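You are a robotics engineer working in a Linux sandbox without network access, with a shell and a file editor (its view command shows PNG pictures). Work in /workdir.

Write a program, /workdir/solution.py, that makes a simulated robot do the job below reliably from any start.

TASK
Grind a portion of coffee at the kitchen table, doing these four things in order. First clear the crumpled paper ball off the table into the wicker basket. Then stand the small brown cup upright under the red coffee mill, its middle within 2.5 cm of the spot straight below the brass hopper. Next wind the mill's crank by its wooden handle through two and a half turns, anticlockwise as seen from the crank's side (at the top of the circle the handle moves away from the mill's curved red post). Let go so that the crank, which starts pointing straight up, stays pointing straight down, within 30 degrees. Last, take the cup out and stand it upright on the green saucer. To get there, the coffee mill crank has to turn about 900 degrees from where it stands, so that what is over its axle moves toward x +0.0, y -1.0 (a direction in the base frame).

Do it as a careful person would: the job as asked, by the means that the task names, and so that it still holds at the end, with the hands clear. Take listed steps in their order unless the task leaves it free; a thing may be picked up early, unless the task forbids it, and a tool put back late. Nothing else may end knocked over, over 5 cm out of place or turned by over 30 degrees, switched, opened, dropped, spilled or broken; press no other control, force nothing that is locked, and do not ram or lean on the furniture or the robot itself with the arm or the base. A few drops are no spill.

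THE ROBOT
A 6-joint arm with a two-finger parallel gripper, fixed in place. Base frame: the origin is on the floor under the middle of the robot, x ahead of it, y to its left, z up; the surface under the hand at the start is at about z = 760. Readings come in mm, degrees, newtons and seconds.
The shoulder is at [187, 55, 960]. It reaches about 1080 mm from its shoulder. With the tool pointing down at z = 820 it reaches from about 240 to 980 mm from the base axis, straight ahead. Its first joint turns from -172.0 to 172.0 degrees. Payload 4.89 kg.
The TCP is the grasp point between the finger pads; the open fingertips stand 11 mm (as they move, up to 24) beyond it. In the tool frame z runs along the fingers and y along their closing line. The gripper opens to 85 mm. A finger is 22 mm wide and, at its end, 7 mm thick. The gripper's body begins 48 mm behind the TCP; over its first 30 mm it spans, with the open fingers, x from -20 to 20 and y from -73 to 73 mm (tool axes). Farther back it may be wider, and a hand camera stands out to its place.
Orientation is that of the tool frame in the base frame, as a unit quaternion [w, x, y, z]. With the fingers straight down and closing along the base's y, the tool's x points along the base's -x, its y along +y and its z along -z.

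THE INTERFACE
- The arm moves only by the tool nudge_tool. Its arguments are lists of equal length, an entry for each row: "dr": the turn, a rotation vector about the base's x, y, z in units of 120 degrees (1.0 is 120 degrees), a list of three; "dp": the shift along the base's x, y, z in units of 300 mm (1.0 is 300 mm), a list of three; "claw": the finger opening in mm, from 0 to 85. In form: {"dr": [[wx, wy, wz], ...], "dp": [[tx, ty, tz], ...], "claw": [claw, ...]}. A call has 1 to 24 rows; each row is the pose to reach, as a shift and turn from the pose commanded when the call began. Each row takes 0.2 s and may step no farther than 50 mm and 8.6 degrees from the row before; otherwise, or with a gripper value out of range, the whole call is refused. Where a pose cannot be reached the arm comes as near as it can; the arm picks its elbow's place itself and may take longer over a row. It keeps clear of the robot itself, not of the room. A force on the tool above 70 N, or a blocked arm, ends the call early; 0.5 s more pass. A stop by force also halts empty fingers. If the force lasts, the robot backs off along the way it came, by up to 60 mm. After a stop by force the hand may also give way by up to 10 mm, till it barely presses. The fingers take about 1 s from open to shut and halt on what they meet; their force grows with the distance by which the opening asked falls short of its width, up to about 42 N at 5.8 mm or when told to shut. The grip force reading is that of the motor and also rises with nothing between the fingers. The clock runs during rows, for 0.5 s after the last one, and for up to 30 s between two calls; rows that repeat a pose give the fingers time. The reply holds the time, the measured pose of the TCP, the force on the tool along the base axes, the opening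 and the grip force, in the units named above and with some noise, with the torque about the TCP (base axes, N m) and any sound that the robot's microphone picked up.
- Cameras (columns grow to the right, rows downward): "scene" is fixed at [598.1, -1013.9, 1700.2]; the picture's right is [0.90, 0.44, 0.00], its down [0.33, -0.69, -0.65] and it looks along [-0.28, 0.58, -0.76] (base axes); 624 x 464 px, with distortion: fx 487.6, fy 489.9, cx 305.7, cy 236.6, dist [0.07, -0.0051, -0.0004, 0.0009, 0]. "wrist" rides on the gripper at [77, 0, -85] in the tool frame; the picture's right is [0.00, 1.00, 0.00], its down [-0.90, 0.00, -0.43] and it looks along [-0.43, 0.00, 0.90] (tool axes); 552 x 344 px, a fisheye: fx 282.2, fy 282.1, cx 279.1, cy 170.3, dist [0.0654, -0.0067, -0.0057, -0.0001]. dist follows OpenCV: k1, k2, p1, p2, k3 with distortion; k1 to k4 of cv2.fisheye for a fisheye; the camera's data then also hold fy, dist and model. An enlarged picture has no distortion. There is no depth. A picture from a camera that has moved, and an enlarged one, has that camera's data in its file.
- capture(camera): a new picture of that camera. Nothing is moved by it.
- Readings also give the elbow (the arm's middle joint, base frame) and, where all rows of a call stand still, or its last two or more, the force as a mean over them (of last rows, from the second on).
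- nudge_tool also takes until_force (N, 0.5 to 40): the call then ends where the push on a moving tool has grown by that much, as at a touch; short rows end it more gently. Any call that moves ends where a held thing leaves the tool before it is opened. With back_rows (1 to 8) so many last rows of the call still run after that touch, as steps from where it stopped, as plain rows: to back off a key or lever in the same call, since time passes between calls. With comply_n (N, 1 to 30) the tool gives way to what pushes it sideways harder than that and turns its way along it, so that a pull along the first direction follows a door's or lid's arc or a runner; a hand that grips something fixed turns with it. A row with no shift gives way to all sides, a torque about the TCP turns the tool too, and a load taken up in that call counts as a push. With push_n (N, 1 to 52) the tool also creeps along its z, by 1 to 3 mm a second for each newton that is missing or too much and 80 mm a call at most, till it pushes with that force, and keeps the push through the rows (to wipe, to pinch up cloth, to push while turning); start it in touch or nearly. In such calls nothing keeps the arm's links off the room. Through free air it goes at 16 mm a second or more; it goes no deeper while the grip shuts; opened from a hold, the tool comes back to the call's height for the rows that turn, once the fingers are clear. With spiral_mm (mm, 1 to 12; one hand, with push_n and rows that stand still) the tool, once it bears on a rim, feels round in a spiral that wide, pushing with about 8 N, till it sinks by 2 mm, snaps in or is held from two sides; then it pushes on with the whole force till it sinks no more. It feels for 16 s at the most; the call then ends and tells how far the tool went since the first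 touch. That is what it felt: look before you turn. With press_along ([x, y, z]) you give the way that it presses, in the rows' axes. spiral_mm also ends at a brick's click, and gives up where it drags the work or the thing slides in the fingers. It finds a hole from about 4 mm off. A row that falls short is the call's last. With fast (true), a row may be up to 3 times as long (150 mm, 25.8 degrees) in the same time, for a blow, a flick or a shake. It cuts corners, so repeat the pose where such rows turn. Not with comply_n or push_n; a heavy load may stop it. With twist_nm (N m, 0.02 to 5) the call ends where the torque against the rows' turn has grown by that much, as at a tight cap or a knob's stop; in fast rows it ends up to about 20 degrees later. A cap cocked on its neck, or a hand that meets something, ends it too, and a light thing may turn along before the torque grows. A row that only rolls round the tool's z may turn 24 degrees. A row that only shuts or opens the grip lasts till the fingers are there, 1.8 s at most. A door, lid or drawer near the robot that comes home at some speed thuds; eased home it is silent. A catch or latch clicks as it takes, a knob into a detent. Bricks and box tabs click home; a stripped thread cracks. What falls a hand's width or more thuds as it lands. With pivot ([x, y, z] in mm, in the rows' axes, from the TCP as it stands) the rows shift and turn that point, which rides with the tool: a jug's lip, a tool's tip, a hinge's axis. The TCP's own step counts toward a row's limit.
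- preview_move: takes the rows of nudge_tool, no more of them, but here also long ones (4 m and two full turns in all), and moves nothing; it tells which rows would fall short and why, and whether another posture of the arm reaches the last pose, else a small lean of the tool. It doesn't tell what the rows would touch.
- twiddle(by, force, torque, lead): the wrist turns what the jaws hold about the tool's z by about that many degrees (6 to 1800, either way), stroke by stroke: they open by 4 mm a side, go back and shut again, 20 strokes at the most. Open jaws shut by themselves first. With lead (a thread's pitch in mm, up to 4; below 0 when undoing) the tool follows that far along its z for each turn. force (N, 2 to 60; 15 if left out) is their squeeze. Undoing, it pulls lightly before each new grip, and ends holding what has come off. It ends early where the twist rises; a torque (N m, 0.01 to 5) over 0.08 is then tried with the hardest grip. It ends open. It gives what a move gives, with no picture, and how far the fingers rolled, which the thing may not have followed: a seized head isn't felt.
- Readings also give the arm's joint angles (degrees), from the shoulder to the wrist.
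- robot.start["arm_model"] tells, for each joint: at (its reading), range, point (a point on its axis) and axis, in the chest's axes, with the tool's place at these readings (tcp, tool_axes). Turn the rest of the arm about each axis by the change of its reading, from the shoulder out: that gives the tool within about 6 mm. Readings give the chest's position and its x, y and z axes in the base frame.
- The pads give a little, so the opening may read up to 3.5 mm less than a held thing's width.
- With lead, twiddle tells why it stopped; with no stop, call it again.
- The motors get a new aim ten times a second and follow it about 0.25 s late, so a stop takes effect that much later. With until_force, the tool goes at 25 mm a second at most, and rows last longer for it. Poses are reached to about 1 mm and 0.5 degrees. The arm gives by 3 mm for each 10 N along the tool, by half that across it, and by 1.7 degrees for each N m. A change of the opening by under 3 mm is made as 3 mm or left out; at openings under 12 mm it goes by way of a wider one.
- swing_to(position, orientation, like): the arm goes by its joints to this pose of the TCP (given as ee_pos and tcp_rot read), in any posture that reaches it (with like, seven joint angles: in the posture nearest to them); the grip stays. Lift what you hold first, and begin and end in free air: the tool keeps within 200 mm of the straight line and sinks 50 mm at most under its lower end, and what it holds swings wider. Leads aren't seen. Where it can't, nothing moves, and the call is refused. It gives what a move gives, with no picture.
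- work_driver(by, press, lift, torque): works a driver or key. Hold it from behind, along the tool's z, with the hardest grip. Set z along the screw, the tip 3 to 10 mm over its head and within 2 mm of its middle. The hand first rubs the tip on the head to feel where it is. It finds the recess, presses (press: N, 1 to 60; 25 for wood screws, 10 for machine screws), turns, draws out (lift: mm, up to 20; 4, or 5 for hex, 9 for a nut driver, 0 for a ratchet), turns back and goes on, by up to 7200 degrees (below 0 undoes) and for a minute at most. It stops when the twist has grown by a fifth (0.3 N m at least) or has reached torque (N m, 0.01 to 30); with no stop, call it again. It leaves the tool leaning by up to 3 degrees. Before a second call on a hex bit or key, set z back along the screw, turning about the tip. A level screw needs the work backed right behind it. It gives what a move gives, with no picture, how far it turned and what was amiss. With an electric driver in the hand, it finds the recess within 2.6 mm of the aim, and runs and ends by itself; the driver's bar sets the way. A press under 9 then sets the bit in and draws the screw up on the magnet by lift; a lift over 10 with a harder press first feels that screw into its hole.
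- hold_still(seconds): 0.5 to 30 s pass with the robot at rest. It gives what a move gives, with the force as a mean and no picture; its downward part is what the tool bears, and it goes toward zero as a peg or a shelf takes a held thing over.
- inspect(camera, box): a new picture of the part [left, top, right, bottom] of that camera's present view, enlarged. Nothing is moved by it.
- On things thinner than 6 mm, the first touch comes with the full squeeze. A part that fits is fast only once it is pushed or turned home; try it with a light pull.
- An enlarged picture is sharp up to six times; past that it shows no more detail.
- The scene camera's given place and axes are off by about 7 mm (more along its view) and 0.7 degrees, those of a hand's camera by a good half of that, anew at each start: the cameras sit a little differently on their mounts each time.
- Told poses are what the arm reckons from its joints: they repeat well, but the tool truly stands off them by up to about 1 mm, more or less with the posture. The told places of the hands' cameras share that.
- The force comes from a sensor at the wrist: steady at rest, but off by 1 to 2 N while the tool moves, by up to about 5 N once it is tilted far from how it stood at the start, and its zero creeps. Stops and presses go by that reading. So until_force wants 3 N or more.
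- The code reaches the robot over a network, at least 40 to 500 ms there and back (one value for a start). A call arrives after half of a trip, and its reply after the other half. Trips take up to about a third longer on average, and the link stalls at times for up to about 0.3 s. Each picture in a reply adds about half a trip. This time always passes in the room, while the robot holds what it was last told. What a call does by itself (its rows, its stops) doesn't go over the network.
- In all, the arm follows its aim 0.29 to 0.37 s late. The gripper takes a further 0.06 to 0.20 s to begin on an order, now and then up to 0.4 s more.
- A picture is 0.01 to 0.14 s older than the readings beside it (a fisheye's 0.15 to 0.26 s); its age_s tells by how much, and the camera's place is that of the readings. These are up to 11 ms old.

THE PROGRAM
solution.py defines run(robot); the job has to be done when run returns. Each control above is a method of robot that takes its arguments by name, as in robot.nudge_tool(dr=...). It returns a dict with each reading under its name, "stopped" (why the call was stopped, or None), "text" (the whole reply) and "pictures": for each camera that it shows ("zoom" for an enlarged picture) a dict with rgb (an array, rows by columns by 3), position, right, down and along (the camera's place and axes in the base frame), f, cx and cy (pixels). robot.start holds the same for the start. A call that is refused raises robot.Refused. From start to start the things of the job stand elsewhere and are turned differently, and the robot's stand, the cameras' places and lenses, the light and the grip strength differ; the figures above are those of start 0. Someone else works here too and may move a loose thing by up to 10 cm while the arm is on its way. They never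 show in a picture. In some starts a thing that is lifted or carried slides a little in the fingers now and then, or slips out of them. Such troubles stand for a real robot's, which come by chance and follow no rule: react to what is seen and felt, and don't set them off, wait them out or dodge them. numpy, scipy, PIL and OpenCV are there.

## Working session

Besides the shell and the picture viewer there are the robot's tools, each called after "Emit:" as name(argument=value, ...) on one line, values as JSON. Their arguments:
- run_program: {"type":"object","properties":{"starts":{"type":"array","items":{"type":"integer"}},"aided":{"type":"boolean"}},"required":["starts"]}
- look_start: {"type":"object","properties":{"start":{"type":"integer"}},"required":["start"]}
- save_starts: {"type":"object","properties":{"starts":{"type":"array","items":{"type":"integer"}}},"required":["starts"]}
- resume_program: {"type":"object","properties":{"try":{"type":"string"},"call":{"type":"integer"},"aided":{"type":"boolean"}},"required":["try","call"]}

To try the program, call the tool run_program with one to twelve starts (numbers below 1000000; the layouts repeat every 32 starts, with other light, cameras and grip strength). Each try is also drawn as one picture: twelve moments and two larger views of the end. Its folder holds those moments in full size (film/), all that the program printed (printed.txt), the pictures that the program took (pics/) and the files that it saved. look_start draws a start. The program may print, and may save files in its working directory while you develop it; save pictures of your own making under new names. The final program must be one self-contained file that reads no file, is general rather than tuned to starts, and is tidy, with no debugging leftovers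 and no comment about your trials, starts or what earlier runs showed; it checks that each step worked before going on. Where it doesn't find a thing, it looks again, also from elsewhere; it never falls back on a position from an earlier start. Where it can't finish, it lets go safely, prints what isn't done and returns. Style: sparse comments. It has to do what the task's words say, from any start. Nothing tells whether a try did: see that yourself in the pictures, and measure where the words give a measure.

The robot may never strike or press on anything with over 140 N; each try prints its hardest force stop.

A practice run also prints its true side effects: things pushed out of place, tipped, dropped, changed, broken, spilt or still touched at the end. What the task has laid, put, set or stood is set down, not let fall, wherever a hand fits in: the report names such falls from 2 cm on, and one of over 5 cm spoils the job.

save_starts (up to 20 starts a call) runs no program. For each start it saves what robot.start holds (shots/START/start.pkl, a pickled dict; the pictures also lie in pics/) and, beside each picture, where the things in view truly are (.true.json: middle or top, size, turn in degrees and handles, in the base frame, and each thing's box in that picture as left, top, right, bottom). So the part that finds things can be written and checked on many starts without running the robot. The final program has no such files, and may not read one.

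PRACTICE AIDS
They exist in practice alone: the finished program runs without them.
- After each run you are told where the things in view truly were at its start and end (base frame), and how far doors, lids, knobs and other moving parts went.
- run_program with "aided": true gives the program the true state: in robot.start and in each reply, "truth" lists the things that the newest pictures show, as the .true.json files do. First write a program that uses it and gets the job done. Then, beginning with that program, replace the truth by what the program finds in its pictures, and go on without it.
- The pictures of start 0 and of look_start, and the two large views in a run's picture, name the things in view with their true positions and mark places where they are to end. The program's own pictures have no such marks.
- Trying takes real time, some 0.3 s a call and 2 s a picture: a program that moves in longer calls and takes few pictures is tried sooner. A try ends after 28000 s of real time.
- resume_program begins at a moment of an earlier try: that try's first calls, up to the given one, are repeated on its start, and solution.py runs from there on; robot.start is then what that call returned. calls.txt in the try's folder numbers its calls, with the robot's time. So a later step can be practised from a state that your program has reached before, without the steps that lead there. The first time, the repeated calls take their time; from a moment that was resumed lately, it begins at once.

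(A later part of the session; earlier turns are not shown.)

```bash
cd /workdir && cat src/c_find.py src/c_stereo.py
```

```text
# ---------------------------------------------------------------- finding things

def strip(x0, x1, y0, y1):
    return np.mgrid[x0:x1 + 1, y0:y1 + 1].reshape(2, -1).T


def patch(inner, outer):
    places = strip(-outer, outer, -outer, outer)
    size = np.hypot(*places.T)
    return places[(size >= inner) & (size <= outer)]


def mirrored(places):
    return np.vstack([places, places * [-1, 1]])


# Each layer of a template is a look, a height, the places that it covers and a weight.
TEMPLATES = {
    'mill': [('red', 8, strip(-30, 30, 60, 190), 0.45), ('red', 8, mirrored(strip(48, 70, 55, 195)), -0.3),
             ('red', 150, np.vstack([patch(0, 28), strip(-10, 10, 30, 90)]), 0.35),
             ('red', 150, mirrored(strip(48, 75, -40, 10)), -0.3), ('red', 80, patch(0, 10) + [0, 116], 0.15),
             ('brass', 240, patch(15, 46), 0.3), ('red', 240, patch(0, 46), -0.3)],
    'saucer': [('green', 18, patch(45, 74), 1.0), ('green', 18, patch(84, 100), -1.0)],
    'basket': [('woven', 92, patch(88, 110), 0.6), ('woven', 50, patch(75, 95), 0.4),
               ('woven', 92, patch(122, 140), -0.6), ('woven', 9, patch(0, 55), -0.4)],
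    'cup': [('grey', 58, patch(16, 29), 1.0), ('grey', 58, patch(33, 42), -1.0),
            ('dark', 20, patch(0, 16), 0.3), ('white', 20, patch(0, 16), -0.3)],
    'ball': [('white', 22, patch(0, 23), 1.0), ('white', 22, patch(35, 46), -1.0), ('dark', 22, patch(0, 18), -0.7)],
}

# Each outline is the points of a convex solid and the change of tones from outside to inside, if that is known.
OUTLINES = {
    'mill': [(ring(51.1, 247, 48), None),
             (np.array([(x, y, z) for x in (-34.5, 34.5) for y in (56, 200) for z in (0, 11.4)]), (1, 0, 0))],
    'saucer': [(ring(78, 20, 48), (-1, -0.3, -0.5))],
    'cup': [(ring(30.2, 58.5), (-0.8, 0.8, 0))],
}


def match(views, template, centre, span, step, yaws=(0.0,), allowed=None):
    """The best score of a template within span of centre, with its foot and yaw."""
    def grid(reach):
        return centre + step * np.moveaxis(np.mgrid[-reach:reach + 1, -reach:reach + 1, 0:1][..., 0], 0, -1)

    feet = grid(int(span / step))
    scores = np.zeros((len(yaws), *feet.shape[:2]), np.float32)
    for look, height, places, weight in template:
        margin = int(np.hypot(*places.T).max() / step) + 1
        level, shown, seen = grid(int(span / step) + margin) + height * UP, 0, 0
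        for view in views:
            pixels = view.project(level)
            clear = view.sees(pixels).astype(np.float32)
            shown, seen = shown + clear * pick(view.look(look), pixels), seen + clear
        images = np.array([shown, seen]) / np.maximum(seen, max(1, len(views) / 5))
        for score, yaw in zip(scores, yaws):
            rows, columns = np.rint(places @ turn(UP, yaw)[:2, :2].T / step).astype(int).T + margin
            size = 2 * margin + 1
            kernel = (np.bincount(rows * size + columns, minlength=size * size) / len(places)).astype(np.float32)
            share, cover = (cv2.matchTemplate(image, kernel.reshape(size, size), cv2.TM_CCORR) for image in images)
            score += weight * (share + (weight < 0) * np.maximum(0.4 - cover, 0)) / np.maximum(cover, 0.4)
    if allowed:
        scores[:, ~allowed(feet)] = -1
    k, i, j = np.unravel_index(np.argmax(scores), scores.shape)
    return scores[k, i, j], Thing(feet[i, j], yaws[k])


def edges(view, thing, outline, reach, count=60):
    """Points along an outline, their normals and nearest edges in the picture, and how many points were in sight."""
    corners, tones = outline
    pixels = view.project(thing.world(corners))
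    loop = cv2.convexHull(pixels.astype(np.float32), returnPoints=False)[:, 0]
    loop = np.append(loop, loop[0])
    run = np.append(0, np.cumsum(gap(pixels[loop[1:]], pixels[loop[:-1]])))
    points = np.column_stack([np.interp(np.linspace(0, run[-1], count, False), run, c) for c in corners[loop].T])
    pixels = view.project(thing.world(points))
    zoom = max(1, view.focal[0] / np.linalg.norm(thing.world(points.mean(0)) - view.position))
    normals = zoom * unit(np.roll(pixels, -1, 0) - np.roll(pixels, 1, 0) + 1e-9)[:, ::-1] * [1, -1]
    offsets = np.arange(-reach - 1, reach + 1.1, 0.25)
    probes = pixels[:, None] + offsets[:, None] * normals[:, None]
    colour, tone = (values[:, :-8] - values[:, 8:] for values in (view.colours(probes), pick(view.tones, probes)))
    change, offsets = np.linalg.norm(colour, axis=-1), offsets[4:-4]
    if tones:
        change *= ramp(tone @ tones, 0, 0.1)
    best = np.argmax(change * (1 - 0.4 * np.abs(offsets) / reach), 1)
    strength = change[np.arange(count), best]
    weights = np.maximum(change - 0.6 * strength[:, None], 0) * (np.abs(offsets - offsets[best, None]) < 1.3) + 1e-9
    shift = (weights * offsets).sum(1) / weights.sum(1)
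    visible = view.sees(probes).all(1)
    found = visible & (strength > 0.1) & (np.abs(shift) < reach - 0.5)
    return points[found], normals[found] / zoom ** 2, (pixels + shift[:, None] * normals)[found], visible.sum()


def fit(views, things, mount=None):
    """Move things, and the camera's mount if one is given, till their outlines lie on edges.

    Returns the mount and the share of each thing's visible outline that does.
    """
    def place(values):
        for thing, (x, y, yaw) in zip(things.values(), values[6:].reshape(-1, 3)):
            thing.foot[:2], thing.yaw = (x, y), yaw
        for view in views if mount is not None else ():
            view.remount(values[:6])

    def misses(values):
        place(values)
        return [((view.project(things[name].world(points)) - pixels) * normals).sum(1)
                for view, name, points, normals, pixels, _ in seen]

    values = np.concatenate([np.zeros(6) if mount is None else mount, *([*t.foot[:2], t.yaw] for t in things.values())])
    prior = np.append(np.zeros(6), values[6:])
    slack = np.concatenate([[3] * 3, [0.25] * 3, *([30, 30, 30 if name == 'mill' else 0.01] for name in things)])
    for reach in (6, 4, 2.5):
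        seen = [(view, name, *edges(view, thing, outline, reach))
                for view in views for name, thing in things.items() for outline in OUTLINES[name]]
        for _ in range(3):
            miss = np.concatenate(misses(values))
            weight = 1 / (1 + (4 * miss / reach) ** 2)
            slopes = np.array([np.concatenate(misses(values + step)) - miss for step in 0.01 * np.diag(slack)]) / 0.01
            values = values - slack * np.linalg.solve((slopes * weight) @ slopes.T + np.eye(len(slack)),
                                                      slopes @ (weight * miss) + (values - prior) / slack)
        place(values)
    counts = {name: np.zeros(2) for name in things}
    for (_, name, *_, visible), miss in zip(seen, misses(values)):
        counts[name] += [np.sum(np.abs(miss) < 1.3), visible]
    return values[:6], {name: good / max(visible, 20) for name, (good, visible) in counts.items()}


def best_bar(views, points, ways, beside):
    """Of brown bars through points at each whole degree, the one that shows best and its lead over the others."""
    total, seen = 0, 0
    for view in views:
        across = beside * unit(np.cross(ways, points - view.position))
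        pixels = view.project(np.stack([points, points + across, points - across]))
        middle, left, right = pick(view.look('brown'), pixels)
        clear = view.sees(pixels).all(0)
        total += (clear * np.maximum(middle - np.maximum(left, right), -0.1)).sum(-1)
        seen += clear.sum(-1)
    scores = ndimage.gaussian_filter1d(total / np.maximum(seen, points.shape[1] * len(views) / 3), 3, mode='wrap')
    best = np.argmax(scores)
    return float(best), scores[best] - max(scores[np.abs(wrap(np.arange(360) - best)) > 25].max(), 0)


def cup_yaw(views, foot):
    radii, heights = np.array([(37, 50), (41, 50), (45, 48), (48, 44), (50, 38), (49, 31)], float).T[..., None]
    points = foot + radii * heading(np.arange(360.0))[:, None] + heights * UP
    return best_bar(views, points, np.gradient(points, axis=1), 7)


def crank_angle(views, mill):
    points = mill.world(crank_handle(np.arange(360.0)[:, None], np.arange(76.0, 126, 6)))
    return best_bar(views, points, heading(mill.yaw), 17)


# ---------------------------------------------------------------- other things on the table

class Overhead:
    """A picture redrawn as by a camera at the same place that looks straight down."""
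    FOCAL, HALF = 240, 400
    WINDOW = 2 * strip(-2, 2, -2, 2).astype(np.int16)

    def __init__(self, view):
        self.position = view.position
        cells = np.arange(-self.HALF, self.HALF, 8) + 3.5
        sparse = view.project(view.position + np.dstack(np.broadcast_arrays(cells, cells[:, None], -self.FOCAL)))
        pixels = cv2.resize(sparse.astype(np.float32), None, fx=8, fy=8)
        colour = blur(view.colours(pixels), 0.8)
        clear = cv2.erode(view.sees(pixels).astype(np.uint8), np.ones((9, 9)))
        edge = cv2.Canny(cv2.convertScaleAbs(colour, alpha=100), 22, 50, L2gradient=True) * clear
        self.edges = np.argwhere(edge)[::3, ::-1][:20000]
        texture = np.clip(np.rint(150 * (colour - blur(colour, 3.5))), -127, 127)
        comb = np.array([1, 0] * 4 + [1], np.float32)
        self.texture = texture.astype(np.int8)
        self.scale = clear / (np.sqrt(cv2.sepFilter2D(np.einsum('ijk,ijk->ij', texture, texture), -1, comb, comb)) + 4.5)

    def patches(self, cells):
        cells = cells.astype(np.int16)
        places = (np.tile(cells, len(self.WINDOW)) + self.WINDOW.ravel()).reshape(len(cells), -1, 2)
        return (cv2.remap(self.texture, places, None, cv2.INTER_NEAREST).reshape(len(cells), -1).astype(np.float32),
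                cv2.remap(self.scale, cells[None], None, cv2.INTER_NEAREST)[0])

    def edge_points(self, others):
        """Places in the room of this picture's edges, where two other pictures clearly show the same patch."""
        if not len(self.edges) or len(others) < 2:
            return np.zeros((0, 3))
        own, scale = self.patches(self.edges)
        top = self.position[2] - TABLE
        depths = 1 / np.linspace(1 / (top + 30), 1 / (top - TALLEST), 110)
        slopes = (self.edges - self.HALF) / self.FOCAL
        agree = np.zeros((len(others), len(depths), len(own)), np.float32)
        for other, scores in zip(others, agree):
            apart = self.position - other.position
            for depth, score in zip(depths, scores):
                cells = (apart[:2] + depth * slopes) * self.FOCAL / (depth - apart[2]) + self.HALF
                patches, scales = other.patches(np.rint(cells))
                score[:] = np.einsum('ij,ij->i', own, patches) * scale * scales
        agree = np.sort(agree, 0)[-2:].mean(0)
        best = agree.argmax(0)
        rival = np.where(np.abs(np.arange(len(depths))[:, None] - best) > 4, agree, -1).max(0)
        points = self.position + depths[best, None] * np.column_stack([slopes, -np.ones(len(own))])
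        return points[agree.max(0) > np.maximum(0.7, rival + 0.03)]


class Clutter:
    """Distances to whatever else stands on the table, taken as solid from each edge seen down to the table."""
    CELL, FAR, SQUASH = 5.0, 24, np.array([1, 1, 0.5])
    OWN = {'cup': (60, 85), 'ball': (42, 60), 'saucer': (92, 70), 'basket': (128, TALLEST)}

    def __init__(self, rounds, room):
        points = self.agreed_edges(rounds)
        other = (points[:, 2] > TABLE + 12) & (room.to_mill(points, True) > 35) & (gap(points, room.arm.base) > 280)
        for name, (radius, top) in self.OWN.items():
            other &= (gap(points, room.things[name].foot) > radius) | (points[:, 2] > TABLE + top)
        points = points[other]
        tree = cKDTree(points * self.SQUASH)
        groups = (tree.query_ball_point(point, 9) for point in tree.data)
        points = np.array([points[group].mean(0) for group in groups if len(group) >= 4]).reshape(-1, 3)
        points[:, 2] += 0.3 * np.maximum(points[:, 2] - TABLE - 120, 0)  # the top of a tall thing is easily missed
        self.points = points

        feet = np.array([thing.foot for thing in room.things.values()])
        self.corner = np.append(feet[:, :2].min(0) - 380, TABLE)
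        size = (np.append(np.ptp(feet[:, :2], axis=0) + 760, 1.3 * TALLEST + 120) // self.CELL).astype(int)
        cells = np.rint((points - self.corner) / self.CELL).astype(int)
        cells = cells[np.all((cells >= 0) & (cells < size), 1)]
        tops = np.full(size[:2], -1)
        np.maximum.at(tops, tuple(cells[:, :2].T), cells[:, 2])
        self.squares = np.full(size, self.FAR ** 2, np.uint16)
        for level in range(tops.max() + 1):
            across = cv2.distanceTransform((tops < level).astype(np.uint8), cv2.DIST_L2, cv2.DIST_MASK_PRECISE)
            above = self.squares[..., level:level + self.FAR]
            rise = np.arange(above.shape[2], dtype=np.uint16)
            np.minimum(above, np.rint(np.minimum(across, self.FAR) ** 2).astype(np.uint16)[..., None] + rise ** 2, above)

    def agreed_edges(self, rounds):
        """The edge points that three pictures agree on."""
        clouds = []
        for views in rounds:
            pictures = [Overhead(view) for view in views]
            clouds += [p.edge_points([q for q in pictures if q is not p]) * self.SQUASH for p in pictures]
        points = np.vstack(clouds)
        votes = sum(cKDTree(cloud).query(points, distance_upper_bound=7)[0] < 7 for cloud in clouds)
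        return points[votes >= 3] / self.SQUASH

    def distance(self, points):
        cells = np.clip(np.rint((points - self.corner) / self.CELL).astype(int), 0, np.array(self.squares.shape) - 1)
        return self.CELL * np.sqrt(self.squares[cells[..., 0], cells[..., 1], cells[..., 2]], dtype=float)
```

```bash
cd /workdir && cat src/d_room.py src/e_eyes.py
```

```text
# ---------------------------------------------------------------- free room

def block(coordinates, *spans):
    """Signed distance to the region where each coordinate lies within its span."""
    beyond = [np.maximum(low - c, c - high) for c, (low, high) in zip(coordinates, spans)]
    return np.sqrt(sum(np.maximum(b, 0) ** 2 for b in beyond)) + np.minimum(np.max(beyond, 0), 0)


def lathed(points, foot, rings):
    """Signed distance to a stack of upright rings, each (inner radius, outer radius, bottom, top)."""
    radius, height = gap(points, foot), points[..., 2] - foot[2]
    return np.min([block((radius, height), (a or -b, b), (low, high)) for a, b, low, high in rings], 0)


def rod(points, a, b, radius):
    along = np.clip((points - a) @ (b - a) / np.sum((b - a) ** 2), 0, 1)
    return np.linalg.norm(points - a - along[..., None] * (b - a), axis=-1) - radius


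def choose(poses, room, least, score):
    """The best-scoring pose of those with more than the least room."""
    if room.max() <= least:
        raise Blocked('there is no room for the hand')
    return poses[np.argmax(np.where(room > least, score, -np.inf))]


class Room:
    """What stands on the table, and the ways of the arm between it."""
    SHAPES = {'cup': [(0, 33, 0, CUP_HEIGHT), (0, 45, 15, 50)],
              'ball': [(0, 32, 0, 36)],
              'saucer': [(0, 50, 0, SAUCER_FLOOR), (55, SAUCER_RADIUS, 0, SAUCER_HEIGHT)],
              'basket': [(72, 100, 0, 50), (84, BASKET_RADIUS + 3, 50, BASKET_HEIGHT + 2)]}
    MILL = [(0, HOPPER_RADIUS, 230, HOPPER_HEIGHT), (0, 44, 210, 230), (0, 37, 176, 210), (0, 34, 125, 176),
            (0, 12, 110, 125)]
    AMPLE, TIGHT = 28.0, 9.0

    def __init__(self, arm):
        self.arm, self.things, self.crank = arm, {}, 0.0
        self.clutter = None

    def to_mill(self, points, crank):
        p = self.things['mill'].local(points)
        x, y, z = np.moveaxis(p, -1, 0)
        parts = [lathed(p, np.zeros(3), self.MILL), block((x, y, z), (-36, 36), (54, 202), (-40, 12)),
                 block((x, np.hypot(y, z - AXLE_HEIGHT)), (0, 72), (-10, 10)),
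                 rod(p, np.array([-39, 0, AXLE_HEIGHT]), AXLE_HEIGHT * UP, 8)]
        parts += [rod(p, a, b, 18) for a, b in zip(POST, POST[1:])]
        if crank:
            parts += [rod(p, np.array([63, 0, AXLE_HEIGHT]), crank_handle(self.crank, 63), 9),
                      rod(p, crank_handle(self.crank, 70), crank_handle(self.crank, 124), HANDLE_RADIUS + 2)]
        return np.min(parts, 0)

    def distance(self, points, ignore=()):
        """Distance to the nearest obstacle; the well-known mill is credited a few mm."""
        nearest = self.clutter.distance(points) if self.clutter else points[..., 2] - TABLE - TALLEST
        for name, thing in self.things.items():
            if name == 'mill':
                near = (gap(points, thing.world(np.array([25, 50, 0]))) < 240) & (points[..., 2] < TABLE + 350)
                own = self.to_mill(points[near], 'crank' not in ignore) + 6
            elif name not in ignore:
                near = (gap(points, thing.foot) < 210) & (points[..., 2] < TABLE + 210)
                own = lathed(points[near], thing.foot, self.SHAPES[name])
            else:
                continue
            nearest[near] = np.minimum(nearest[near], own)
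        return nearest

    def clearance(self, poses, opening, ignore=(), load=np.zeros((0, 4))):
        """Room left round the arm, the hand and its load at each pose; negative if out of reach."""
        if poses.size > 6000:
            parts = np.array_split(poses.reshape(-1, 6), poses.size // 3000)
            return np.concatenate([self.clearance(p, opening, ignore, load) for p in parts]).reshape(poses.shape[:-1])
        position, axes = poses[..., :3], tool_axes(poses)
        links, radii, reached = self.arm.spheres(position, axes)
        hand = np.vstack([load, hand_spheres(opening)])
        centres = np.concatenate([position[..., None, :] + hand[:, :3] @ axes.swapaxes(-1, -2), links], -2)
        radii = np.concatenate([hand[:, 3], radii])
        above = (centres[..., 2] - radii - TABLE)[..., len(load):].min(-1)
        room = np.minimum((self.distance(centres, ignore) - radii).min(-1), 6 * above)
        return np.where(reached, room, -50)

    def route(self, start, goal, opening, ignore=(), load=np.zeros((0, 4)), headroom=280):
        """Stops that lead from start to goal, and the least clearance once a cramped start is left."""
        cramp = max(0.0, self.TIGHT - self.clearance(start, opening, ignore, load))
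        low, high = sorted((start[2], goal[2]))

        def room_at(poses):
            return self.clearance(poses, opening, ignore, load) + cramp * (stride(poses - start) < 45)

        def cost(vias):
            ends = np.broadcast_to([start, goal], vias.shape)
            stops = np.concatenate([ends[:, :1], vias, ends[:, 1:]], 1)
            legs = np.diff(stops, axis=1)
            samples = stops[:, :3, None] + np.linspace(0, 1, 14)[:, None] * legs[:, :, None]
            lack = np.maximum(self.AMPLE - room_at(samples), 0)
            return (stride(legs) * (1 + (lack ** 2).mean(-1) / 25)).sum(1) + lack.max((1, 2)) ** 2

        pool = [np.linspace(start, goal, 4)[1:3]]
        for rise in np.unique(np.minimum((0, 25, 60, 110, 180, 280), headroom)):
            for shares in ((0, 1), (0, 0.5), (0.5, 1), (0.25, 0.75)):
                vias = start + np.outer(shares, goal - start)
                vias[:, 2] = high + rise
                pool.append(vias)
        pool = np.array(pool)
        costs = cost(pool)
        random = np.random.default_rng(0)
        for spread in (0, 90, 70, 50, 35, 20, 10):
            if spread:
                tries = pool[np.argsort(costs)[:4]].repeat(14, 0)
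                tries += random.normal(size=tries.shape) * spread * [1, 1, 0.4, 0.5, 0, 0]
                tries[..., 2] = np.clip(tries[..., 2], low, high + headroom)
                pool, costs = np.concatenate([pool, tries]), np.concatenate([costs, cost(tries)])
            stops = [*pool[np.argmin(costs)], goal]
            room = room_at(dense([start, *stops], 8, 4))
            if room.min() >= min(self.AMPLE, room[0], room[-1]) - 3:
                break
        return stops, room.min()

    def low_route(self, start, goal, opening, ignore, load):
        """The lowest route with room enough, so that a load that slips has not far to fall."""
        enough = min(self.TIGHT, self.clearance(goal, opening, ignore, load)) - 3
        for headroom in (15, 40, 90, 280):
            stops, room = self.route(start, goal, opening, ignore, load, headroom)
            if room > enough:
                break
        return stops, room


# ---------------------------------------------------------------- looking

class Eyes:
    """Finds the things and keeps the room up to date."""
    HEIGHT = 430.0
    AREAS = np.array([(160, -40, 0), (-110, -140, 0), (-370, 0, 0)], float)
    FARTHER = np.array([(-370, -340, 0), (100, -380, 0), (-650, -100, 0), (430, -100, 0)], float)
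    # The height to aim at, the distance to look from, the search step and the least score.
    SIGHTS = {'saucer': (20, 190, 4, 0.45), 'basket': (60, 230, 4, 0.33),
              'cup': (CUP_HEIGHT, 150, 2.5, 0.55), 'ball': (18, 150, 2.5, 0.5)}
    HEAD = np.vstack([ring(HOPPER_RADIUS + 1, HOPPER_HEIGHT), ring(35, 125)])

    def __init__(self, robot, hand, room, travel):
        self.robot, self.hand, self.room, self.travel = robot, hand, room, travel
        self.things, self.arm = room.things, room.arm
        self.mount, self.cast = np.zeros(6), None
        self.latest, self.doubted, self.handle_known = {}, {}, False
        self.searches = iter((None, 0, -30, 30, 0))

    def wrist_view(self, data, load=None):
        view = View(data, self.cast)
        pose = self.hand.measured
        for shape in finger_shapes(self.hand.width) + ([] if load is None else [load[:, :3]]):
            view.mask(pose[:3] + shape @ tool_axes(pose).T)
        view.remount(self.mount)
        return view

    def picture(self, load=None):
        self.hand.read(self.robot.hold_still(seconds=0.5))
        return self.wrist_view(self.robot.capture(camera='wrist')['pictures']['wrist'], load)

    def behind_mill(self, view):
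        """The same view without what the mill's head hides of the table."""
        view = copy.copy(view)
        view.clear = view.clear.copy()
        if view.position[2] > TABLE + HOPPER_HEIGHT + 40:
            view.mask(self.things['mill'].world(self.HEAD))
        return view

    def resting(self, name, foot):
        """The foot of a thing, at the height of what it stands on."""
        holder, radius, floor = {'cup': ('saucer', 60, SAUCER_FLOOR),
                                 'ball': ('basket', 90, BASKET_FLOOR)}.get(name, (None, 0, 0))
        inside = holder in self.things and gap(foot, self.things[holder].foot) < radius
        return np.append(foot[:2], TABLE + floor * inside)

    def spot(self, name, views, centre, span):
        """The thing within span of centre, or None."""
        def free(feet):
            ignore = {'cup': ('cup', 'saucer', 'ball'), 'ball': ('ball', 'basket', 'saucer')}[name]
            return self.room.distance(feet + 15 * UP, ignore) > 8

        _, _, step, least = self.SIGHTS[name]
        views, thing = [self.behind_mill(view) for view in views], Thing(centre)
        if span < 200 and name in OUTLINES and fit(views, {name: thing})[1][name] > 0.85:
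            return thing
        score, thing = match(views, TEMPLATES[name], centre, span, step * (2 if span > 200 else 1),
                             allowed=free if self.room.clutter and span < 200 and name in ('cup', 'ball') else None)
        thing.foot = self.resting(name, thing.foot)
        if score < least or name in OUTLINES and fit(views, {name: thing})[1][name] < 0.45:
            return None
        return thing

    # ---- the whole table

    def circle(self, centre):
        """Pictures from high above, taken round a place or as near to it as the arm reaches."""
        shifts = np.pad(30 * patch(0, 10), ((0, 0), (0, 1)))
        azimuths = bearing(self.arm.base - centre) + np.arange(-100, 101, 40.0)
        rounds = posed(centre + shifts[:, None] + 40 * heading(azimuths) + self.HEIGHT * UP, azimuths, 3.0)
        rounds = self.arm.untwisted(rounds)
        usable = self.room.clearance(rounds, OPEN) > 20
        best = np.argmax(usable.sum(1) - np.linalg.norm(shifts, axis=1) / 100)
        poses, views = rounds[best, usable[best]], []
        if len(poses) and stride(poses[0] - self.hand.pose) > stride(poses[-1] - self.hand.pose):
            poses = poses[::-1]
        for pose in poses:
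            self.travel(pose)
            views.append(self.picture())
        return views

    def guess_mill(self):
        """The mill's rough place, from the start's pictures or else from new ones taken elsewhere."""
        foot, start = np.append(self.arm.base[:2], TABLE), self.robot.start
        for swing in self.searches:
            if swing is None:
                views = [View(start['pictures']['scene']), self.wrist_view(start['pictures']['wrist'])]
                self.hand.move([shifted(self.hand.pose, max(0, TABLE + self.HEIGHT - self.hand.pose[2]) * UP)])
            else:
                views = self.circle(foot + 600 * heading(bearing(start['ee_pos'] - foot) + swing))[::2]
                views.append(View(self.robot.capture(camera='scene')['pictures']['scene']))
            score, mill = match(views, TEMPLATES['mill'], foot, 950, 14, np.arange(0, 360, 15.0))
            if score > 0.45:
                self.things['mill'] = mill
                return
        raise Trouble('the mill is not in sight')

    def settle_mill(self, views):
        """Fix the mill's place, and with it how the hand's camera sits on its mount."""
        _, mill = match(views, TEMPLATES['mill'], self.things['mill'].foot, 400, 12, np.arange(0, 360, 15.0))
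        score, mill = match(views, TEMPLATES['mill'], mill.foot, 24, 3, mill.yaw + np.arange(-15, 16, 2.5))
        self.things['mill'] = mill
        landmarks = {'mill': mill, 'saucer': self.spot('saucer', views, mill.foot, 650)}
        mount, shares = fit(views, {name: thing for name, thing in landmarks.items() if thing}, self.mount)
        if score < 0.6 or shares['mill'] < 0.55:
            del self.things['mill']
            raise Trouble('the mill is not in sight')
        self.mount = mount

    def survey(self, wanted=tuple(SIGHTS)):
        """Look over the table round the mill till the wanted things are found, and map the rest."""
        if 'mill' not in self.things:
            self.guess_mill()
        places, visited, rounds = list(self.things['mill'].world(self.AREAS)), [], []
        while places:
            for place in places[::-1] if gap(places[0], self.hand.pose) > gap(places[-1], self.hand.pose) else places:
                rounds.append(self.circle(place))
                visited.append(place)
            views = sum(rounds, [])
            self.settle_mill(views)
            mill = self.things['mill']
            found = {name: self.spot(name, views, mill.world(self.AREAS[1]), 650) for name in self.SIGHTS}
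            missing = [name for name in wanted if not found[name]]
            places = [*mill.world(self.AREAS), *(thing.foot for thing in found.values() if thing)]
            places += list(mill.world(self.FARTHER)) if missing else []
            places = [place for place in places if gap(place, visited).min() > 250][:1]
        if missing:
            raise Trouble(f'the {missing[0]} is not in sight')
        for name, thing in found.items():
            if thing:
                self.update(name, thing)
        self.cast = np.median([view.table[:2] for view in views], 0)
        self.room.clutter = Clutter(rounds, self.room)

    # ---- one thing

    def update(self, name, thing):
        """Note where a thing is seen; returns how far that is from where it was thought to be."""
        known = self.things.get(name, thing)
        moved = gap(known.foot, thing.foot)
        self.things[name] = Thing(thing.foot, known.yaw)
        if name == 'cup' and moved > 20:
            self.handle_known = False
        return moved

    def go_to_see(self, target, distance, ignore, tried):
        """Take the hand to where its camera has a free view of the target, from a side not yet tried."""
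        azimuths, tilts = np.meshgrid(np.arange(0, 360, 12.0), (0, 12, 24, 36))
        poses = self.arm.untwisted(backed(posed(target, azimuths, tilts).reshape(-1, 6), distance))
        cameras = poses[:, :3] + tool_axes(poses) @ [77, 0, -85]
        sight = self.room.distance(np.linspace(target, cameras, 12)[1:], (ignore, 'saucer')).min(0)
        room = self.room.clearance(poses, OPEN)
        score = 2 * np.minimum(room, 28) + np.minimum(sight, 35) - 0.3 * poses[:, 4] - 0.02 * stride(poses - self.hand.pose)
        for azimuth in tried:
            score -= 40 * ramp(np.abs(wrap(poses[:, 3] - azimuth)), 90, 0)
        pose = choose(poses, room, 10, score)
        self.travel(pose)
        tried.append(pose[3])

    def look_closely(self, name):
        height, distance, _, _ = self.SIGHTS[name]
        tried, views, misses = [], [], 0
        for _ in range(7):
            foot = self.things[name].foot
            self.go_to_see(foot + height * UP, distance, name, tried)
            view = self.picture()
            thing = self.spot(name, [view], foot, 130)
            if not thing:
                misses += 1
                if misses == 3:
                    break
            elif self.update(name, thing) > 35:
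                tried, views = [], []
            else:
                self.latest[name] = view
                views.append(self.behind_mill(view))
                if name != 'cup' or self.handle_known:
                    return True
                self.things[name].yaw, lead = cup_yaw(views, thing.foot)
                if lead > 0.1 or len(views) >= 4 or lead > 0.04 and len(views) >= 2:
                    self.handle_known = True
                    return True
        return False

    def look(self, name):
        """Find a thing anew from close by; if it isn't there, search the table for it."""
        if not self.look_closely(name):
            self.survey([name])
            if not self.look_closely(name):
                raise Trouble(f'the {name} is not in sight')
        return self.things[name]

    def confirm(self, name):
        """Check from just above a grasp that the thing is still there; returns a last correction."""
        foot = self.things[name].foot
        if gap(self.doubted.pop(name, foot + 99), foot) < 8:
            return np.zeros(3)
        view = self.picture()
        thing = self.spot(name, [view], foot, 30)
        if not thing or gap(thing.foot, foot) > 14:
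            self.doubted[name] = foot
            raise Trouble(f'the {name} has moved')
        self.update(name, self.spot(name, [self.latest[name], view], foot, 14) or self.things[name])
        return (self.things[name].foot - foot) * [1, 1, 0]

    def still_there(self, name, load):
        """Whether a holder is still below the hand's load; if it has moved, note where to."""
        foot = self.things[name].foot
        thing = self.spot(name, [self.picture(load)], foot, 130)
        if not thing:
            raise Trouble(f'the {name} is not in sight')
        return gap(thing.foot, foot) < 12 or not self.update(name, thing)

    def read_crank(self):
        """Correct the count of the crank's angle by where its handle is seen."""
        mill, tried, views = self.things['mill'], [], []
        for _ in range(4):
            self.go_to_see(mill.world(np.array([110, 0, AXLE_HEIGHT])), 200, 'crank', tried)
            views.append(self.picture())
            angle, lead = crank_angle(views, mill)
            if len(views) > 1 and lead > 0.08:
                error = wrap(angle - self.room.crank)
                self.room.crank += error if abs(error) > 7 else 0
                return
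        raise Trouble('the crank is not in sight')
```

```bash
cd /workdir && cat src/f_job.py; cat dev/tail_log.py
```

```text
# ---------------------------------------------------------------- the job

def cup_grasp(foot, azimuth, tilt):
    behind, height = np.interp(tilt, [0, 53], [0, 13]), np.interp(tilt, [0, 53], [44, 39])
    return posed(foot + behind * heading(azimuth) + height * UP, azimuth, tilt)


def handle_room(offset, tilt):
    """Roughly the mm between fingers and cup handle, for a hand turned by offset from the handle."""
    toward = np.interp(tilt, [0, 15, 30, 53], [55, 45, 32, 24])
    return np.maximum(toward - np.abs(wrap(offset)), 55 - np.abs(wrap(offset - 180)))


def carried(grasp, points):
    """Points of a held thing as spheres of no size in the tool frame."""
    return np.pad((points - grasp[:3]) @ tool_axes(grasp), ((0, 0), (0, 1)))


class Job:
    STEEP, FLAT = (0, 12, 25), (53,)
    AROUND = np.arange(0, 360, 6.0)
    BACK, ABOVE, LIFT, ENOUGH = 62.0, 135.0, 16.0, 16.0
    TRIES = 8

    def __init__(self, robot):
        self.arm = Arm(robot.start)
        self.hand = Hand(robot, self.arm)
        self.room = Room(self.arm)
        self.eyes = Eyes(robot, self.hand, self.room, self.travel)
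        self.things = self.room.things
        self.holding, self.load, self.staged, self.home = None, None, 0, self.hand.pose

    # ---- moving about

    def travel(self, goal):
        if self.holding:
            stops, room = self.room.low_route(self.hand.pose, goal, self.hand.width, (self.holding,), self.load)
        else:
            stops, room = self.room.route(self.hand.pose, goal, self.hand.claw)
        if room < 2:
            raise Blocked('no free way')
        self.hand.move(stops, **({'step': 16, 'swing': 5} if self.holding else {}))

    def stance_room(self, poses, ignore):
        """Clearance at poses and on the way in to them."""
        way = np.stack([raised(poses, back) for back in (0, self.BACK / 2, self.BACK)])
        return np.minimum(self.room.clearance(way, OPEN, ignore).min(0), self.room.AMPLE)

    def take(self, name, grasp, widths):
        self.hand.move([grasp], step=14)
        width = self.hand.grip(widths[0] - 8)
        if not widths[0] < width < widths[1]:
            raise Trouble(f'the {name} is not in the grip')
        self.holding = name
        self.hand.grip(width - 7)

    @contextmanager
    def carrying(self, name, grasp, widths, load):
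        """Pick a thing up, bring it back if the carry fails, and note where the hand has left it."""
        self.travel(raised(grasp, self.BACK))
        grasp = shifted(grasp, self.eyes.confirm(name))
        self.take(name, grasp, widths)
        self.load = load
        try:
            yield
        except Trouble:
            if self.hand.holds():
                with suppress(Trouble):
                    self.travel(shifted(grasp, self.LIFT * UP))
            raise
        finally:
            thing, now = self.things[name], self.hand.pose
            foot = now[:3] + turn(UP, now[3] - grasp[3]) @ (thing.foot - grasp[:3])
            self.things[name] = Thing(self.eyes.resting(name, foot), thing.yaw + now[3] - grasp[3])

    def bring_over(self, holder, plan_drop, height):
        """Carry the load to above the planned drop, and anew if the holder is seen to have moved."""
        for _ in range(self.TRIES):
            drop = plan_drop()
            self.travel(shifted(drop, height * UP))
            if self.eyes.still_there(holder, self.load):
                return drop
        raise Trouble(f'the {holder} keeps moving')

    def set_down(self, rest):
        """Lower what is held until it touches near the height given, or twice at another."""
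        down, touched = self.hand.pose.copy(), np.inf
        down[2] = rest - 6
        while True:
            stopped = self.hand.follow([down], step=3 if self.hand.pose[2] < rest + 25 else 5, until_force=4)
            if stopped and 'as much as was asked' not in stopped:
                raise Trouble(stopped)
            if not stopped or self.hand.pose[2] < rest + 2 or self.hand.pose[2] > touched - 1.5:
                return
            touched = self.hand.pose[2]

    def let_go(self, opening, way_out):
        self.hand.grip(opening)
        self.holding = None
        self.hand.move([way_out], step=14)

    def recover(self):
        """Set down whatever is still held and draw the hand back."""
        if self.holding and self.hand.holds():
            down = self.hand.pose.copy()
            down[2] = TABLE + 26
            self.hand.follow([down], step=5, until_force=4)
        self.hand.grip(min(OPEN, self.hand.width + 30))
        self.holding = None
        ways = np.array([backed(self.hand.pose, self.BACK), shifted(self.hand.pose, self.BACK * UP), self.hand.pose])
        room = self.room.clearance(ways, self.hand.claw, ('cup', 'ball', 'crank'))
        self.hand.follow([ways[np.argmax(np.minimum(room, self.room.TIGHT))]], step=10, until_force=15)
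        self.hand.grip(OPEN)

    # ---- the ball

    def ball_in_basket(self):
        return gap(self.eyes.look('basket').foot, self.eyes.look('ball').foot) < BASKET_RADIUS - 35

    def basket_drop(self, opening):
        """The pose that sets the ball on the basket's floor with most room on the way down."""
        shifts = np.vstack([ring(0, 0, 1), ring(12, 0, 6), ring(28, 0, 8)])[:, None, None]
        azimuths, tilts = np.meshgrid(self.AROUND[::2], (0, 9, 18))
        foot = self.things['basket'].foot + (BASKET_FLOOR + 26) * UP
        drops = self.arm.untwisted(posed(foot + shifts, azimuths, tilts)).reshape(-1, 6)
        way = np.stack([shifted(drops, height * UP) for height in np.linspace(0, self.ABOVE, 4)])
        room = np.minimum(self.room.clearance(way, opening, ('ball',)).min(0), 22)
        score = room - 0.2 * drops[:, 4] - 0.1 * gap(drops, foot) - 0.02 * np.abs(drops[:, 3] - self.hand.pose[3])
        return choose(drops, room, 2, score)

    def move_ball(self):
        ball = self.things['ball']
        azimuths, tilts = np.meshgrid(self.AROUND, (0, 12, 25, 35))
        grasps = self.arm.untwisted(posed(ball.foot + 24 * UP, azimuths, tilts)).reshape(-1, 6)
        room = self.stance_room(grasps, ('ball',))
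        grasp = choose(grasps, room, 4, room - 0.3 * grasps[:, 4] - 0.02 * np.abs(grasps[:, 3] - self.hand.pose[3]))
        load = carried(grasp, ball.foot + np.vstack([ring(33, 4, 8), ring(33, 34, 8)]))
        with self.carrying('ball', grasp, (25, 72), load):
            self.hand.move([shifted(self.hand.pose, 40 * UP)], step=12)
            opening = min(OPEN, self.hand.width + 16)
            drop = self.bring_over('basket', lambda: self.basket_drop(opening), self.ABOVE)
            self.set_down(drop[2] - 2)
        self.let_go(opening, shifted(drop, self.ABOVE * UP))
        self.hand.grip(OPEN)

    # ---- the cup

    def stances(self, foot, tilt):
        """Grasps all round a cup at foot, counted from its handle, and their clearances."""
        poses = self.arm.untwisted(cup_grasp(foot[..., None, :], self.things['cup'].yaw + self.AROUND, tilt))
        return poses, self.stance_room(poses, ('cup',))

    def cup_load(self, tilt):
        outline = np.vstack([ring(25, 0, 8), ring(45, 22, 8), ring(45, 55, 8)])
        return carried(cup_grasp(np.zeros(3), 0.0, tilt), outline)

    def straight_room(self, grasps, drops, tilt):
        way = shifted(np.linspace(grasps, drops, 9), self.LIFT * UP)
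        return self.room.clearance(way, 62, ('cup', 'saucer'), self.cup_load(tilt)).min(0)

    def best_carry(self, options):
        """Of (room at the ends, preference, grasp, drop), the one with most room all the way, and that room."""
        best = -1e3, None, None
        for room, _, grasp, drop in sorted(options, key=lambda option: -min(option[0], self.ENOUGH) - option[1])[:4]:
            start, goal = shifted(grasp, self.LIFT * UP), shifted(drop, self.LIFT * UP)
            if min(room, self.ENOUGH) > best[0]:
                stops, between = self.room.low_route(start, goal, 62, ('cup',), self.cup_load(grasp[4]))
                rise = max(stop[2] for stop in stops) - max(start[2], goal[2])
                room = min(room, between + 3, self.ENOUGH) - max(0, rise - 25) / 5
                best = max(best, (room, grasp, drop), key=lambda option: option[0])
        return best

    def direct_carry(self, goal, tilts):
        options = []
        for tilt in tilts:
            grasps, grasp_room = self.stances(self.things['cup'].foot, tilt)
            grasp_room = np.minimum(grasp_room, handle_room(self.AROUND, tilt))
            drops, drop_room = self.stances(goal, tilt)
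            drops, drop_room = drops[drop_room > 0], drop_room[drop_room > 0]
            for i in np.flatnonzero(grasp_room > 0) if len(drops) else ():
                between = np.minimum(self.straight_room(grasps[i], drops, tilt), self.ENOUGH)
                liking = 0.2 * (drop_room + grasp_room[i]) + 0.3 * between - 0.01 * np.abs(drops[:, 3] - grasps[i, 3])
                j = np.argmax(np.minimum(drop_room, self.ENOUGH) + liking)
                if tilt < 45 or abs(drops[j, 3] - grasps[i, 3]) < 70:
                    options.append((min(grasp_room[i], drop_room[j]), liking[j], grasps[i], drops[j]))
        return self.best_carry(options)

    def staging_carry(self, goal, tilts):
        """A carry to a free place from where a new grasp takes the cup straight to the goal."""
        cup, mill = self.things['cup'], self.things['mill']
        places = mill.world(np.mgrid[-200:101:20, -140:81:20, 0:1].reshape(3, -1).T.astype(float))
        places = places[self.room.distance(places + 15 * UP, ('cup',)) > 60]
        ready = np.full((len(places), len(self.AROUND)), -1e3)
        for tilt in tilts:
            drops, drop_room = self.stances(goal, tilt)
            for j in np.flatnonzero(drop_room > min(drop_room.max(), self.ENOUGH) - 3)[::1 if tilt > 45 else 2]:
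                grasps = cup_grasp(places, drops[j, 3], tilt)
                room = np.minimum(self.stance_room(grasps, ('cup',)), self.straight_room(grasps, drops[j], tilt) + 3)
                fit = handle_room(self.AROUND[j] - self.AROUND, tilt) - 6
                ready = np.maximum(ready, np.minimum(np.minimum(room, drop_room[j])[:, None], fit))
        useful = ready.max(1) > ready.max() - 8
        places, ready = places[useful], ready[useful]
        options = []
        for tilt in self.STEEP + self.FLAT:
            grasps, grasp_room = self.stances(cup.foot, tilt)
            grasp_room = np.minimum(grasp_room, handle_room(self.AROUND, tilt))
            if grasp_room.max() < 0:
                continue
            drops, drop_room = self.stances(places, tilt)
            for i in np.flatnonzero(grasp_room > min(grasp_room.max() - 3, self.ENOUGH)):
                rooms = np.broadcast_arrays(grasp_room[i], drop_room, np.roll(ready, i, 1))
                room = np.min(rooms, 0).ravel()
                liking = (0.2 * np.sum(rooms, 0) - 0.01 * np.abs(drops[..., 3] - grasps[i, 3]) - 0.06 * tilt
                          - 0.005 * (gap(places, cup.foot) + gap(places, goal))[:, None]).ravel()
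                top = np.argsort(-np.minimum(room, self.ENOUGH) - liking)[:40:2]
                ends = drops.reshape(-1, 6)[top]
                between = np.minimum(self.straight_room(grasps[i], ends, tilt), self.ENOUGH)
                k = np.argmax(np.minimum(room[top], self.ENOUGH) + liking[top] + 0.3 * between)
                options.append((room[top[k]], liking[top[k]] + 0.3 * between[k], grasps[i], ends[k]))
        return self.best_carry(options)

    def plan_carry(self, goal, tilts):
        """Grasp and drop for a carry to the goal or, where that is too cramped, to a place on the way."""
        best, staged, self.staged = self.direct_carry(goal, tilts), self.staged, 0
        if best[0] < (self.ENOUGH - 4, 6, 1)[min(staged, 2)]:
            staging = self.staging_carry(goal, tilts)
            if staging[0] > best[0] + 3:
                best, self.staged = staging, staged + 1
        if best[0] < 1:
            raise Blocked('no way to carry the cup')
        return best[1:]

    def saucer_drop(self, planned):
        drops, room = self.stances(self.things['saucer'].foot + SAUCER_FLOOR * UP, planned[4])
        return choose(drops, room, 2, np.minimum(room, self.ENOUGH) - 0.05 * np.abs(drops[:, 3] - planned[3]))

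    def move_cup(self, target, tilts):
        """Carry the cup onto the target, or else to where it can be grasped for that."""
        goal = self.things[target].foot + (SAUCER_FLOOR if target == 'saucer' else 0) * UP
        grasp, drop = self.plan_carry(goal, tilts)
        with self.carrying('cup', grasp, (50, 69), self.cup_load(grasp[4])):
            self.hand.move([shifted(self.hand.pose, self.LIFT * UP)], step=5)
            if target == 'saucer' and not self.staged:
                drop = self.bring_over('saucer', lambda: self.saucer_drop(drop), self.LIFT + 4)
            else:
                self.travel(shifted(drop, self.LIFT * UP))
            self.set_down(drop[2])
        self.let_go(OPEN, raised(self.hand.pose, self.BACK))

    def cup_under_mill(self):
        return gap(self.eyes.look('cup').foot, self.things['mill'].foot) < 9

    def cup_on_saucer(self):
        return gap(self.eyes.look('saucer').foot, self.eyes.look('cup').foot) < 16

    # ---- the crank

    def crank_grasp(self, angle, side):
        mill = self.things['mill']
        return backed(self.arm.untwisted(posed(mill.world(crank_handle(angle, 114.0)), mill.yaw, 0.0, side)), 7)

    def plan_stroke(self, angle, left):
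        """Poses that swing hand and crank together, as far as there is room."""
        sides = np.arange(-54.0, 45.0, 3)[:, None]
        for span in (75, 60, 45, 30, 20):
            span = left if left < span + 10 else span
            swing = np.linspace(0, span + 2.5, int(span / 6) + 2)
            strokes = self.crank_grasp(angle + swing, sides + swing)
            visited = np.concatenate([strokes, backed(strokes[:, [0, -1]], 50)], 1)
            room = self.room.clearance(visited, 42, ('crank',)).min(1)
            best = np.argmax(np.minimum(room, 20) - 0.1 * np.abs(sides[:, 0] + span / 2))
            if room[best] > (16 if span > 40 else 12):
                break
        if room[best] < 4:
            raise Blocked('no room to wind the crank')
        return strokes[best], span

    def wind(self):
        self.hand.grip(42)
        at_handle = False
        while self.room.crank < WINDING - 1:
            stroke, span = self.plan_stroke(self.room.crank, WINDING - self.room.crank)
            if at_handle:
                swing = np.linspace(self.hand.pose[5], stroke[0, 5], int(abs(self.hand.pose[5] - stroke[0, 5]) / 7) + 2)
                self.hand.move([*backed(self.crank_grasp(self.room.crank, swing), 12), stroke[0]])
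            else:
                self.travel(backed(stroke[0], 50))
                self.hand.move([stroke[0]], step=12)
            at_handle = True
            if not 17 < self.hand.grip(12) < 26:
                raise Trouble('the handle is not in the grip')
            try:
                self.hand.move(stroke[1:])
            finally:
                self.room.crank += max(0, self.hand.pose[5] - stroke[0, 5] - 2.5)
            self.hand.grip(42)
        self.hand.move([backed(self.hand.pose, 50)], step=14)
        self.hand.grip(OPEN)

    def crank_wound(self):
        if self.room.crank > 0:
            self.eyes.read_crank()
        return self.room.crank > WINDING - 15

    # ---- all of it

    def achieve(self, done, act):
        """Act until the check holds; returns the last trouble if it never does."""
        trouble, remap = 'it did not hold', False
        for attempt in range(self.TRIES + 1):
            try:
                if remap and self.room.clutter:
                    self.eyes.survey(())
                remap = False
                if done():
                    return None
                if attempt < self.TRIES:
                    act()
            except Trouble as error:
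                trouble, remap = str(error), isinstance(error, Blocked)
                print('trouble:', trouble)
                self.recover()
        return trouble

    def withdraw(self):
        try:
            self.travel(self.home)
        except Trouble as error:
            print(f'The arm stays where it is ({error}).')


def run(robot):
    job = Job(robot)
    steps = [('find the things', lambda: job.room.clutter, job.eyes.survey),
             ('clear the paper ball into the basket', job.ball_in_basket, job.move_ball),
             ('stand the cup under the mill', job.cup_under_mill, lambda: job.move_cup('mill', job.FLAT)),
             ('wind the crank', job.crank_wound, job.wind),
             ('stand the cup on the saucer', job.cup_on_saucer, lambda: job.move_cup('saucer', job.STEEP))]
    for i, (_, done, act) in enumerate(steps):
        trouble = job.achieve(done, act)
        if trouble:
            print(f'Stopped ({trouble}). Not done: ' + '; '.join(step[0] for step in steps[i:]))
            break
    else:
        print('All four steps are done.')
    job.withdraw()

# ======== dev tail
import builtins, pickle, time as _time
def print(*a,**k):
    t=' '.join(str(x) for x in a)
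    open('log.txt','a').write(f'{SPY[0].t:6.1f} '+t+'\n')
    if any(w in t for w in ('trouble','Stopped','!!')): builtins.print(f'{SPY[0].t:6.1f} '+t)
class Spy:
    def __init__(s,robot):
        s.robot=robot; s.start=robot.start; s.Refused=robot.Refused; s.T={}; s.t=0; s.pos=robot.start['ee_pos']; s.log=[]; s.note(robot.start)
    def note(s,r):
        if 'ee_pos' in r: s.pos=r['ee_pos']
        s.t=r.get('t',s.t)
        for t in r.get('truth',[]): s.T[t['name']]=t
        s.log.append((s.t,s.pos,r.get('width'),r.get('force'),r.get('stopped'),{t['name']:(t.get('centre'),t.get('yaw'),t.get('tilt'),t.get('now')) for t in r.get('truth',[])}))
        return r
    def __getattr__(s,n):
        f=getattr(s.robot,n)
        return lambda **k: s.note(f(**k))
def things_from(T):
    out={}
    if 'spot under the coffee mill' in T:
        s=T['spot under the coffee mill']; out['mill']=Thing(s['top'],s['yaw'])
    for n,k in (('paper ball','ball'),('wicker basket','basket'),('coffee cup','cup'),('glass saucer','saucer')):
        if n in T:
            t=T[n]; f=np.array([*t['centre'][:2],t['foot_top_z'][0]])
            if k=='cup': f=f-11*heading(t['yaw'])
            out[k]=Thing(f,t['yaw']); out[k].tilt=t.get('tilt',0)
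    return out
SPY=[];JOB=[];SHOTS=[];TAG=['start']
np.set_printoptions(suppress=True,linewidth=200,precision=1)
def err(name,thing):
    tr=things_from(SPY[0].T).get(name)
    if thing is None: return 'NONE'
    m=JOB[0].things['mill']; at=f'at {np.round(m.local(thing.foot))}'
    if tr is None: return at
    d=thing.foot-tr.foot
    return at+f' err {d} yaw {wrap(thing.yaw-tr.yaw):.0f} tilt {getattr(tr,"tilt",0)}'+(' BIG' if gap(d,[0,0])>10 else '')
_match,_fit,_cup_yaw,_crank_angle=match,fit,cup_yaw,crank_angle
def match(views,template,*a,**k):
    r=_match(views,template,*a,**k); print('      match',[n for n in TEMPLATES if TEMPLATES[n] is template][0],len(views),'score %.2f'%r[0]); return r
def fit(views,things,mount=None):
    r=_fit(views,things,mount); print('      fit',{k:round(v,2) for k,v in r[1].items()},np.round(r[0],2).tolist() if mount is not None else ''); return r
def cup_yaw(*a):
    r=_cup_yaw(*a); print('      cup yaw lead %.2f'%r[1]); return r
def crank_angle(*a):
    r=_crank_angle(*a); print('      crank',r[0],'lead %.2f'%r[1],'believed',JOB[0].room.crank,'true',SPY[0].T.get('coffee mill crank',{}).get('now')); return r
_Eyes=Eyes
class Eyes(_Eyes):
    def wrist_view(s,data,load=None):
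        SHOTS.append(dict(tag=TAG[0],pic=data,pose=s.hand.measured.copy(),width=s.hand.width,load=load,truth=dict(SPY[0].T),t=SPY[0].t,cast=s.cast,mount=s.mount.copy(),crank=s.room.crank,call=len(SPY[0].log),believed={k:(v.foot.copy(),v.yaw) for k,v in s.things.items()}))
        return super().wrist_view(data,load)
    def survey(s,*a):
        TAG[0]='survey'; t0=_time.process_time()
        try: super().survey(*a)
        finally:
            for n,t in s.things.items(): print('survey',n,err(n,t))
            print('survey cpu %.1f'%(_time.process_time()-t0),'shots',len(SHOTS))
    def look_closely(s,name):
        TAG[0]='look '+name; r=super().look_closely(name); print('look',name,r,err(name,s.things[name]),'shot',len(SHOTS)-1); return r
    def confirm(s,name):
        TAG[0]='confirm '+name
        try: return super().confirm(name)
        finally: print('confirm',name,err(name,s.things[name]),'shot',len(SHOTS)-1)
    def still_there(s,name,load):
        TAG[0]='still '+name; r=super().still_there(name,load); print('still',name,r,err(name,s.things[name]),'shot',len(SHOTS)-1,'' if r else '!!'); return r
    def read_crank(s):
        TAG[0]='crank'; return super().read_crank()
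_run=run; _Job=Job
class Job(_Job):
    def __init__(s,robot): super().__init__(robot); JOB.append(s)
    def take(s,name,grasp,widths):
        m=s.things['mill']
        try: super().take(name,grasp,widths)
        finally: print('  take',name,'az',round((grasp[3]-m.yaw)%360),'tilt',grasp[4],'delta',round(wrap(grasp[3]-s.things[name].yaw)),'width',s.hand.width)
    def set_down(s,rest):
        super().set_down(rest); print('  set down dz',round(s.hand.pose[2]-rest,1),'az',round((s.hand.pose[3]-s.things['mill'].yaw)%360),'width',s.hand.width)
def run(robot):
    spy=Spy(robot); SPY.append(spy)
    try: _run(spy)
    finally:
        c=JOB[0].room.clutter
        pickle.dump(dict(shots=SHOTS,log=spy.log,start=robot.start,clutter=getattr(c,'points',None)),open('shots.pkl','wb'))
        print('t',spy.t,'calls',len(spy.log))
```

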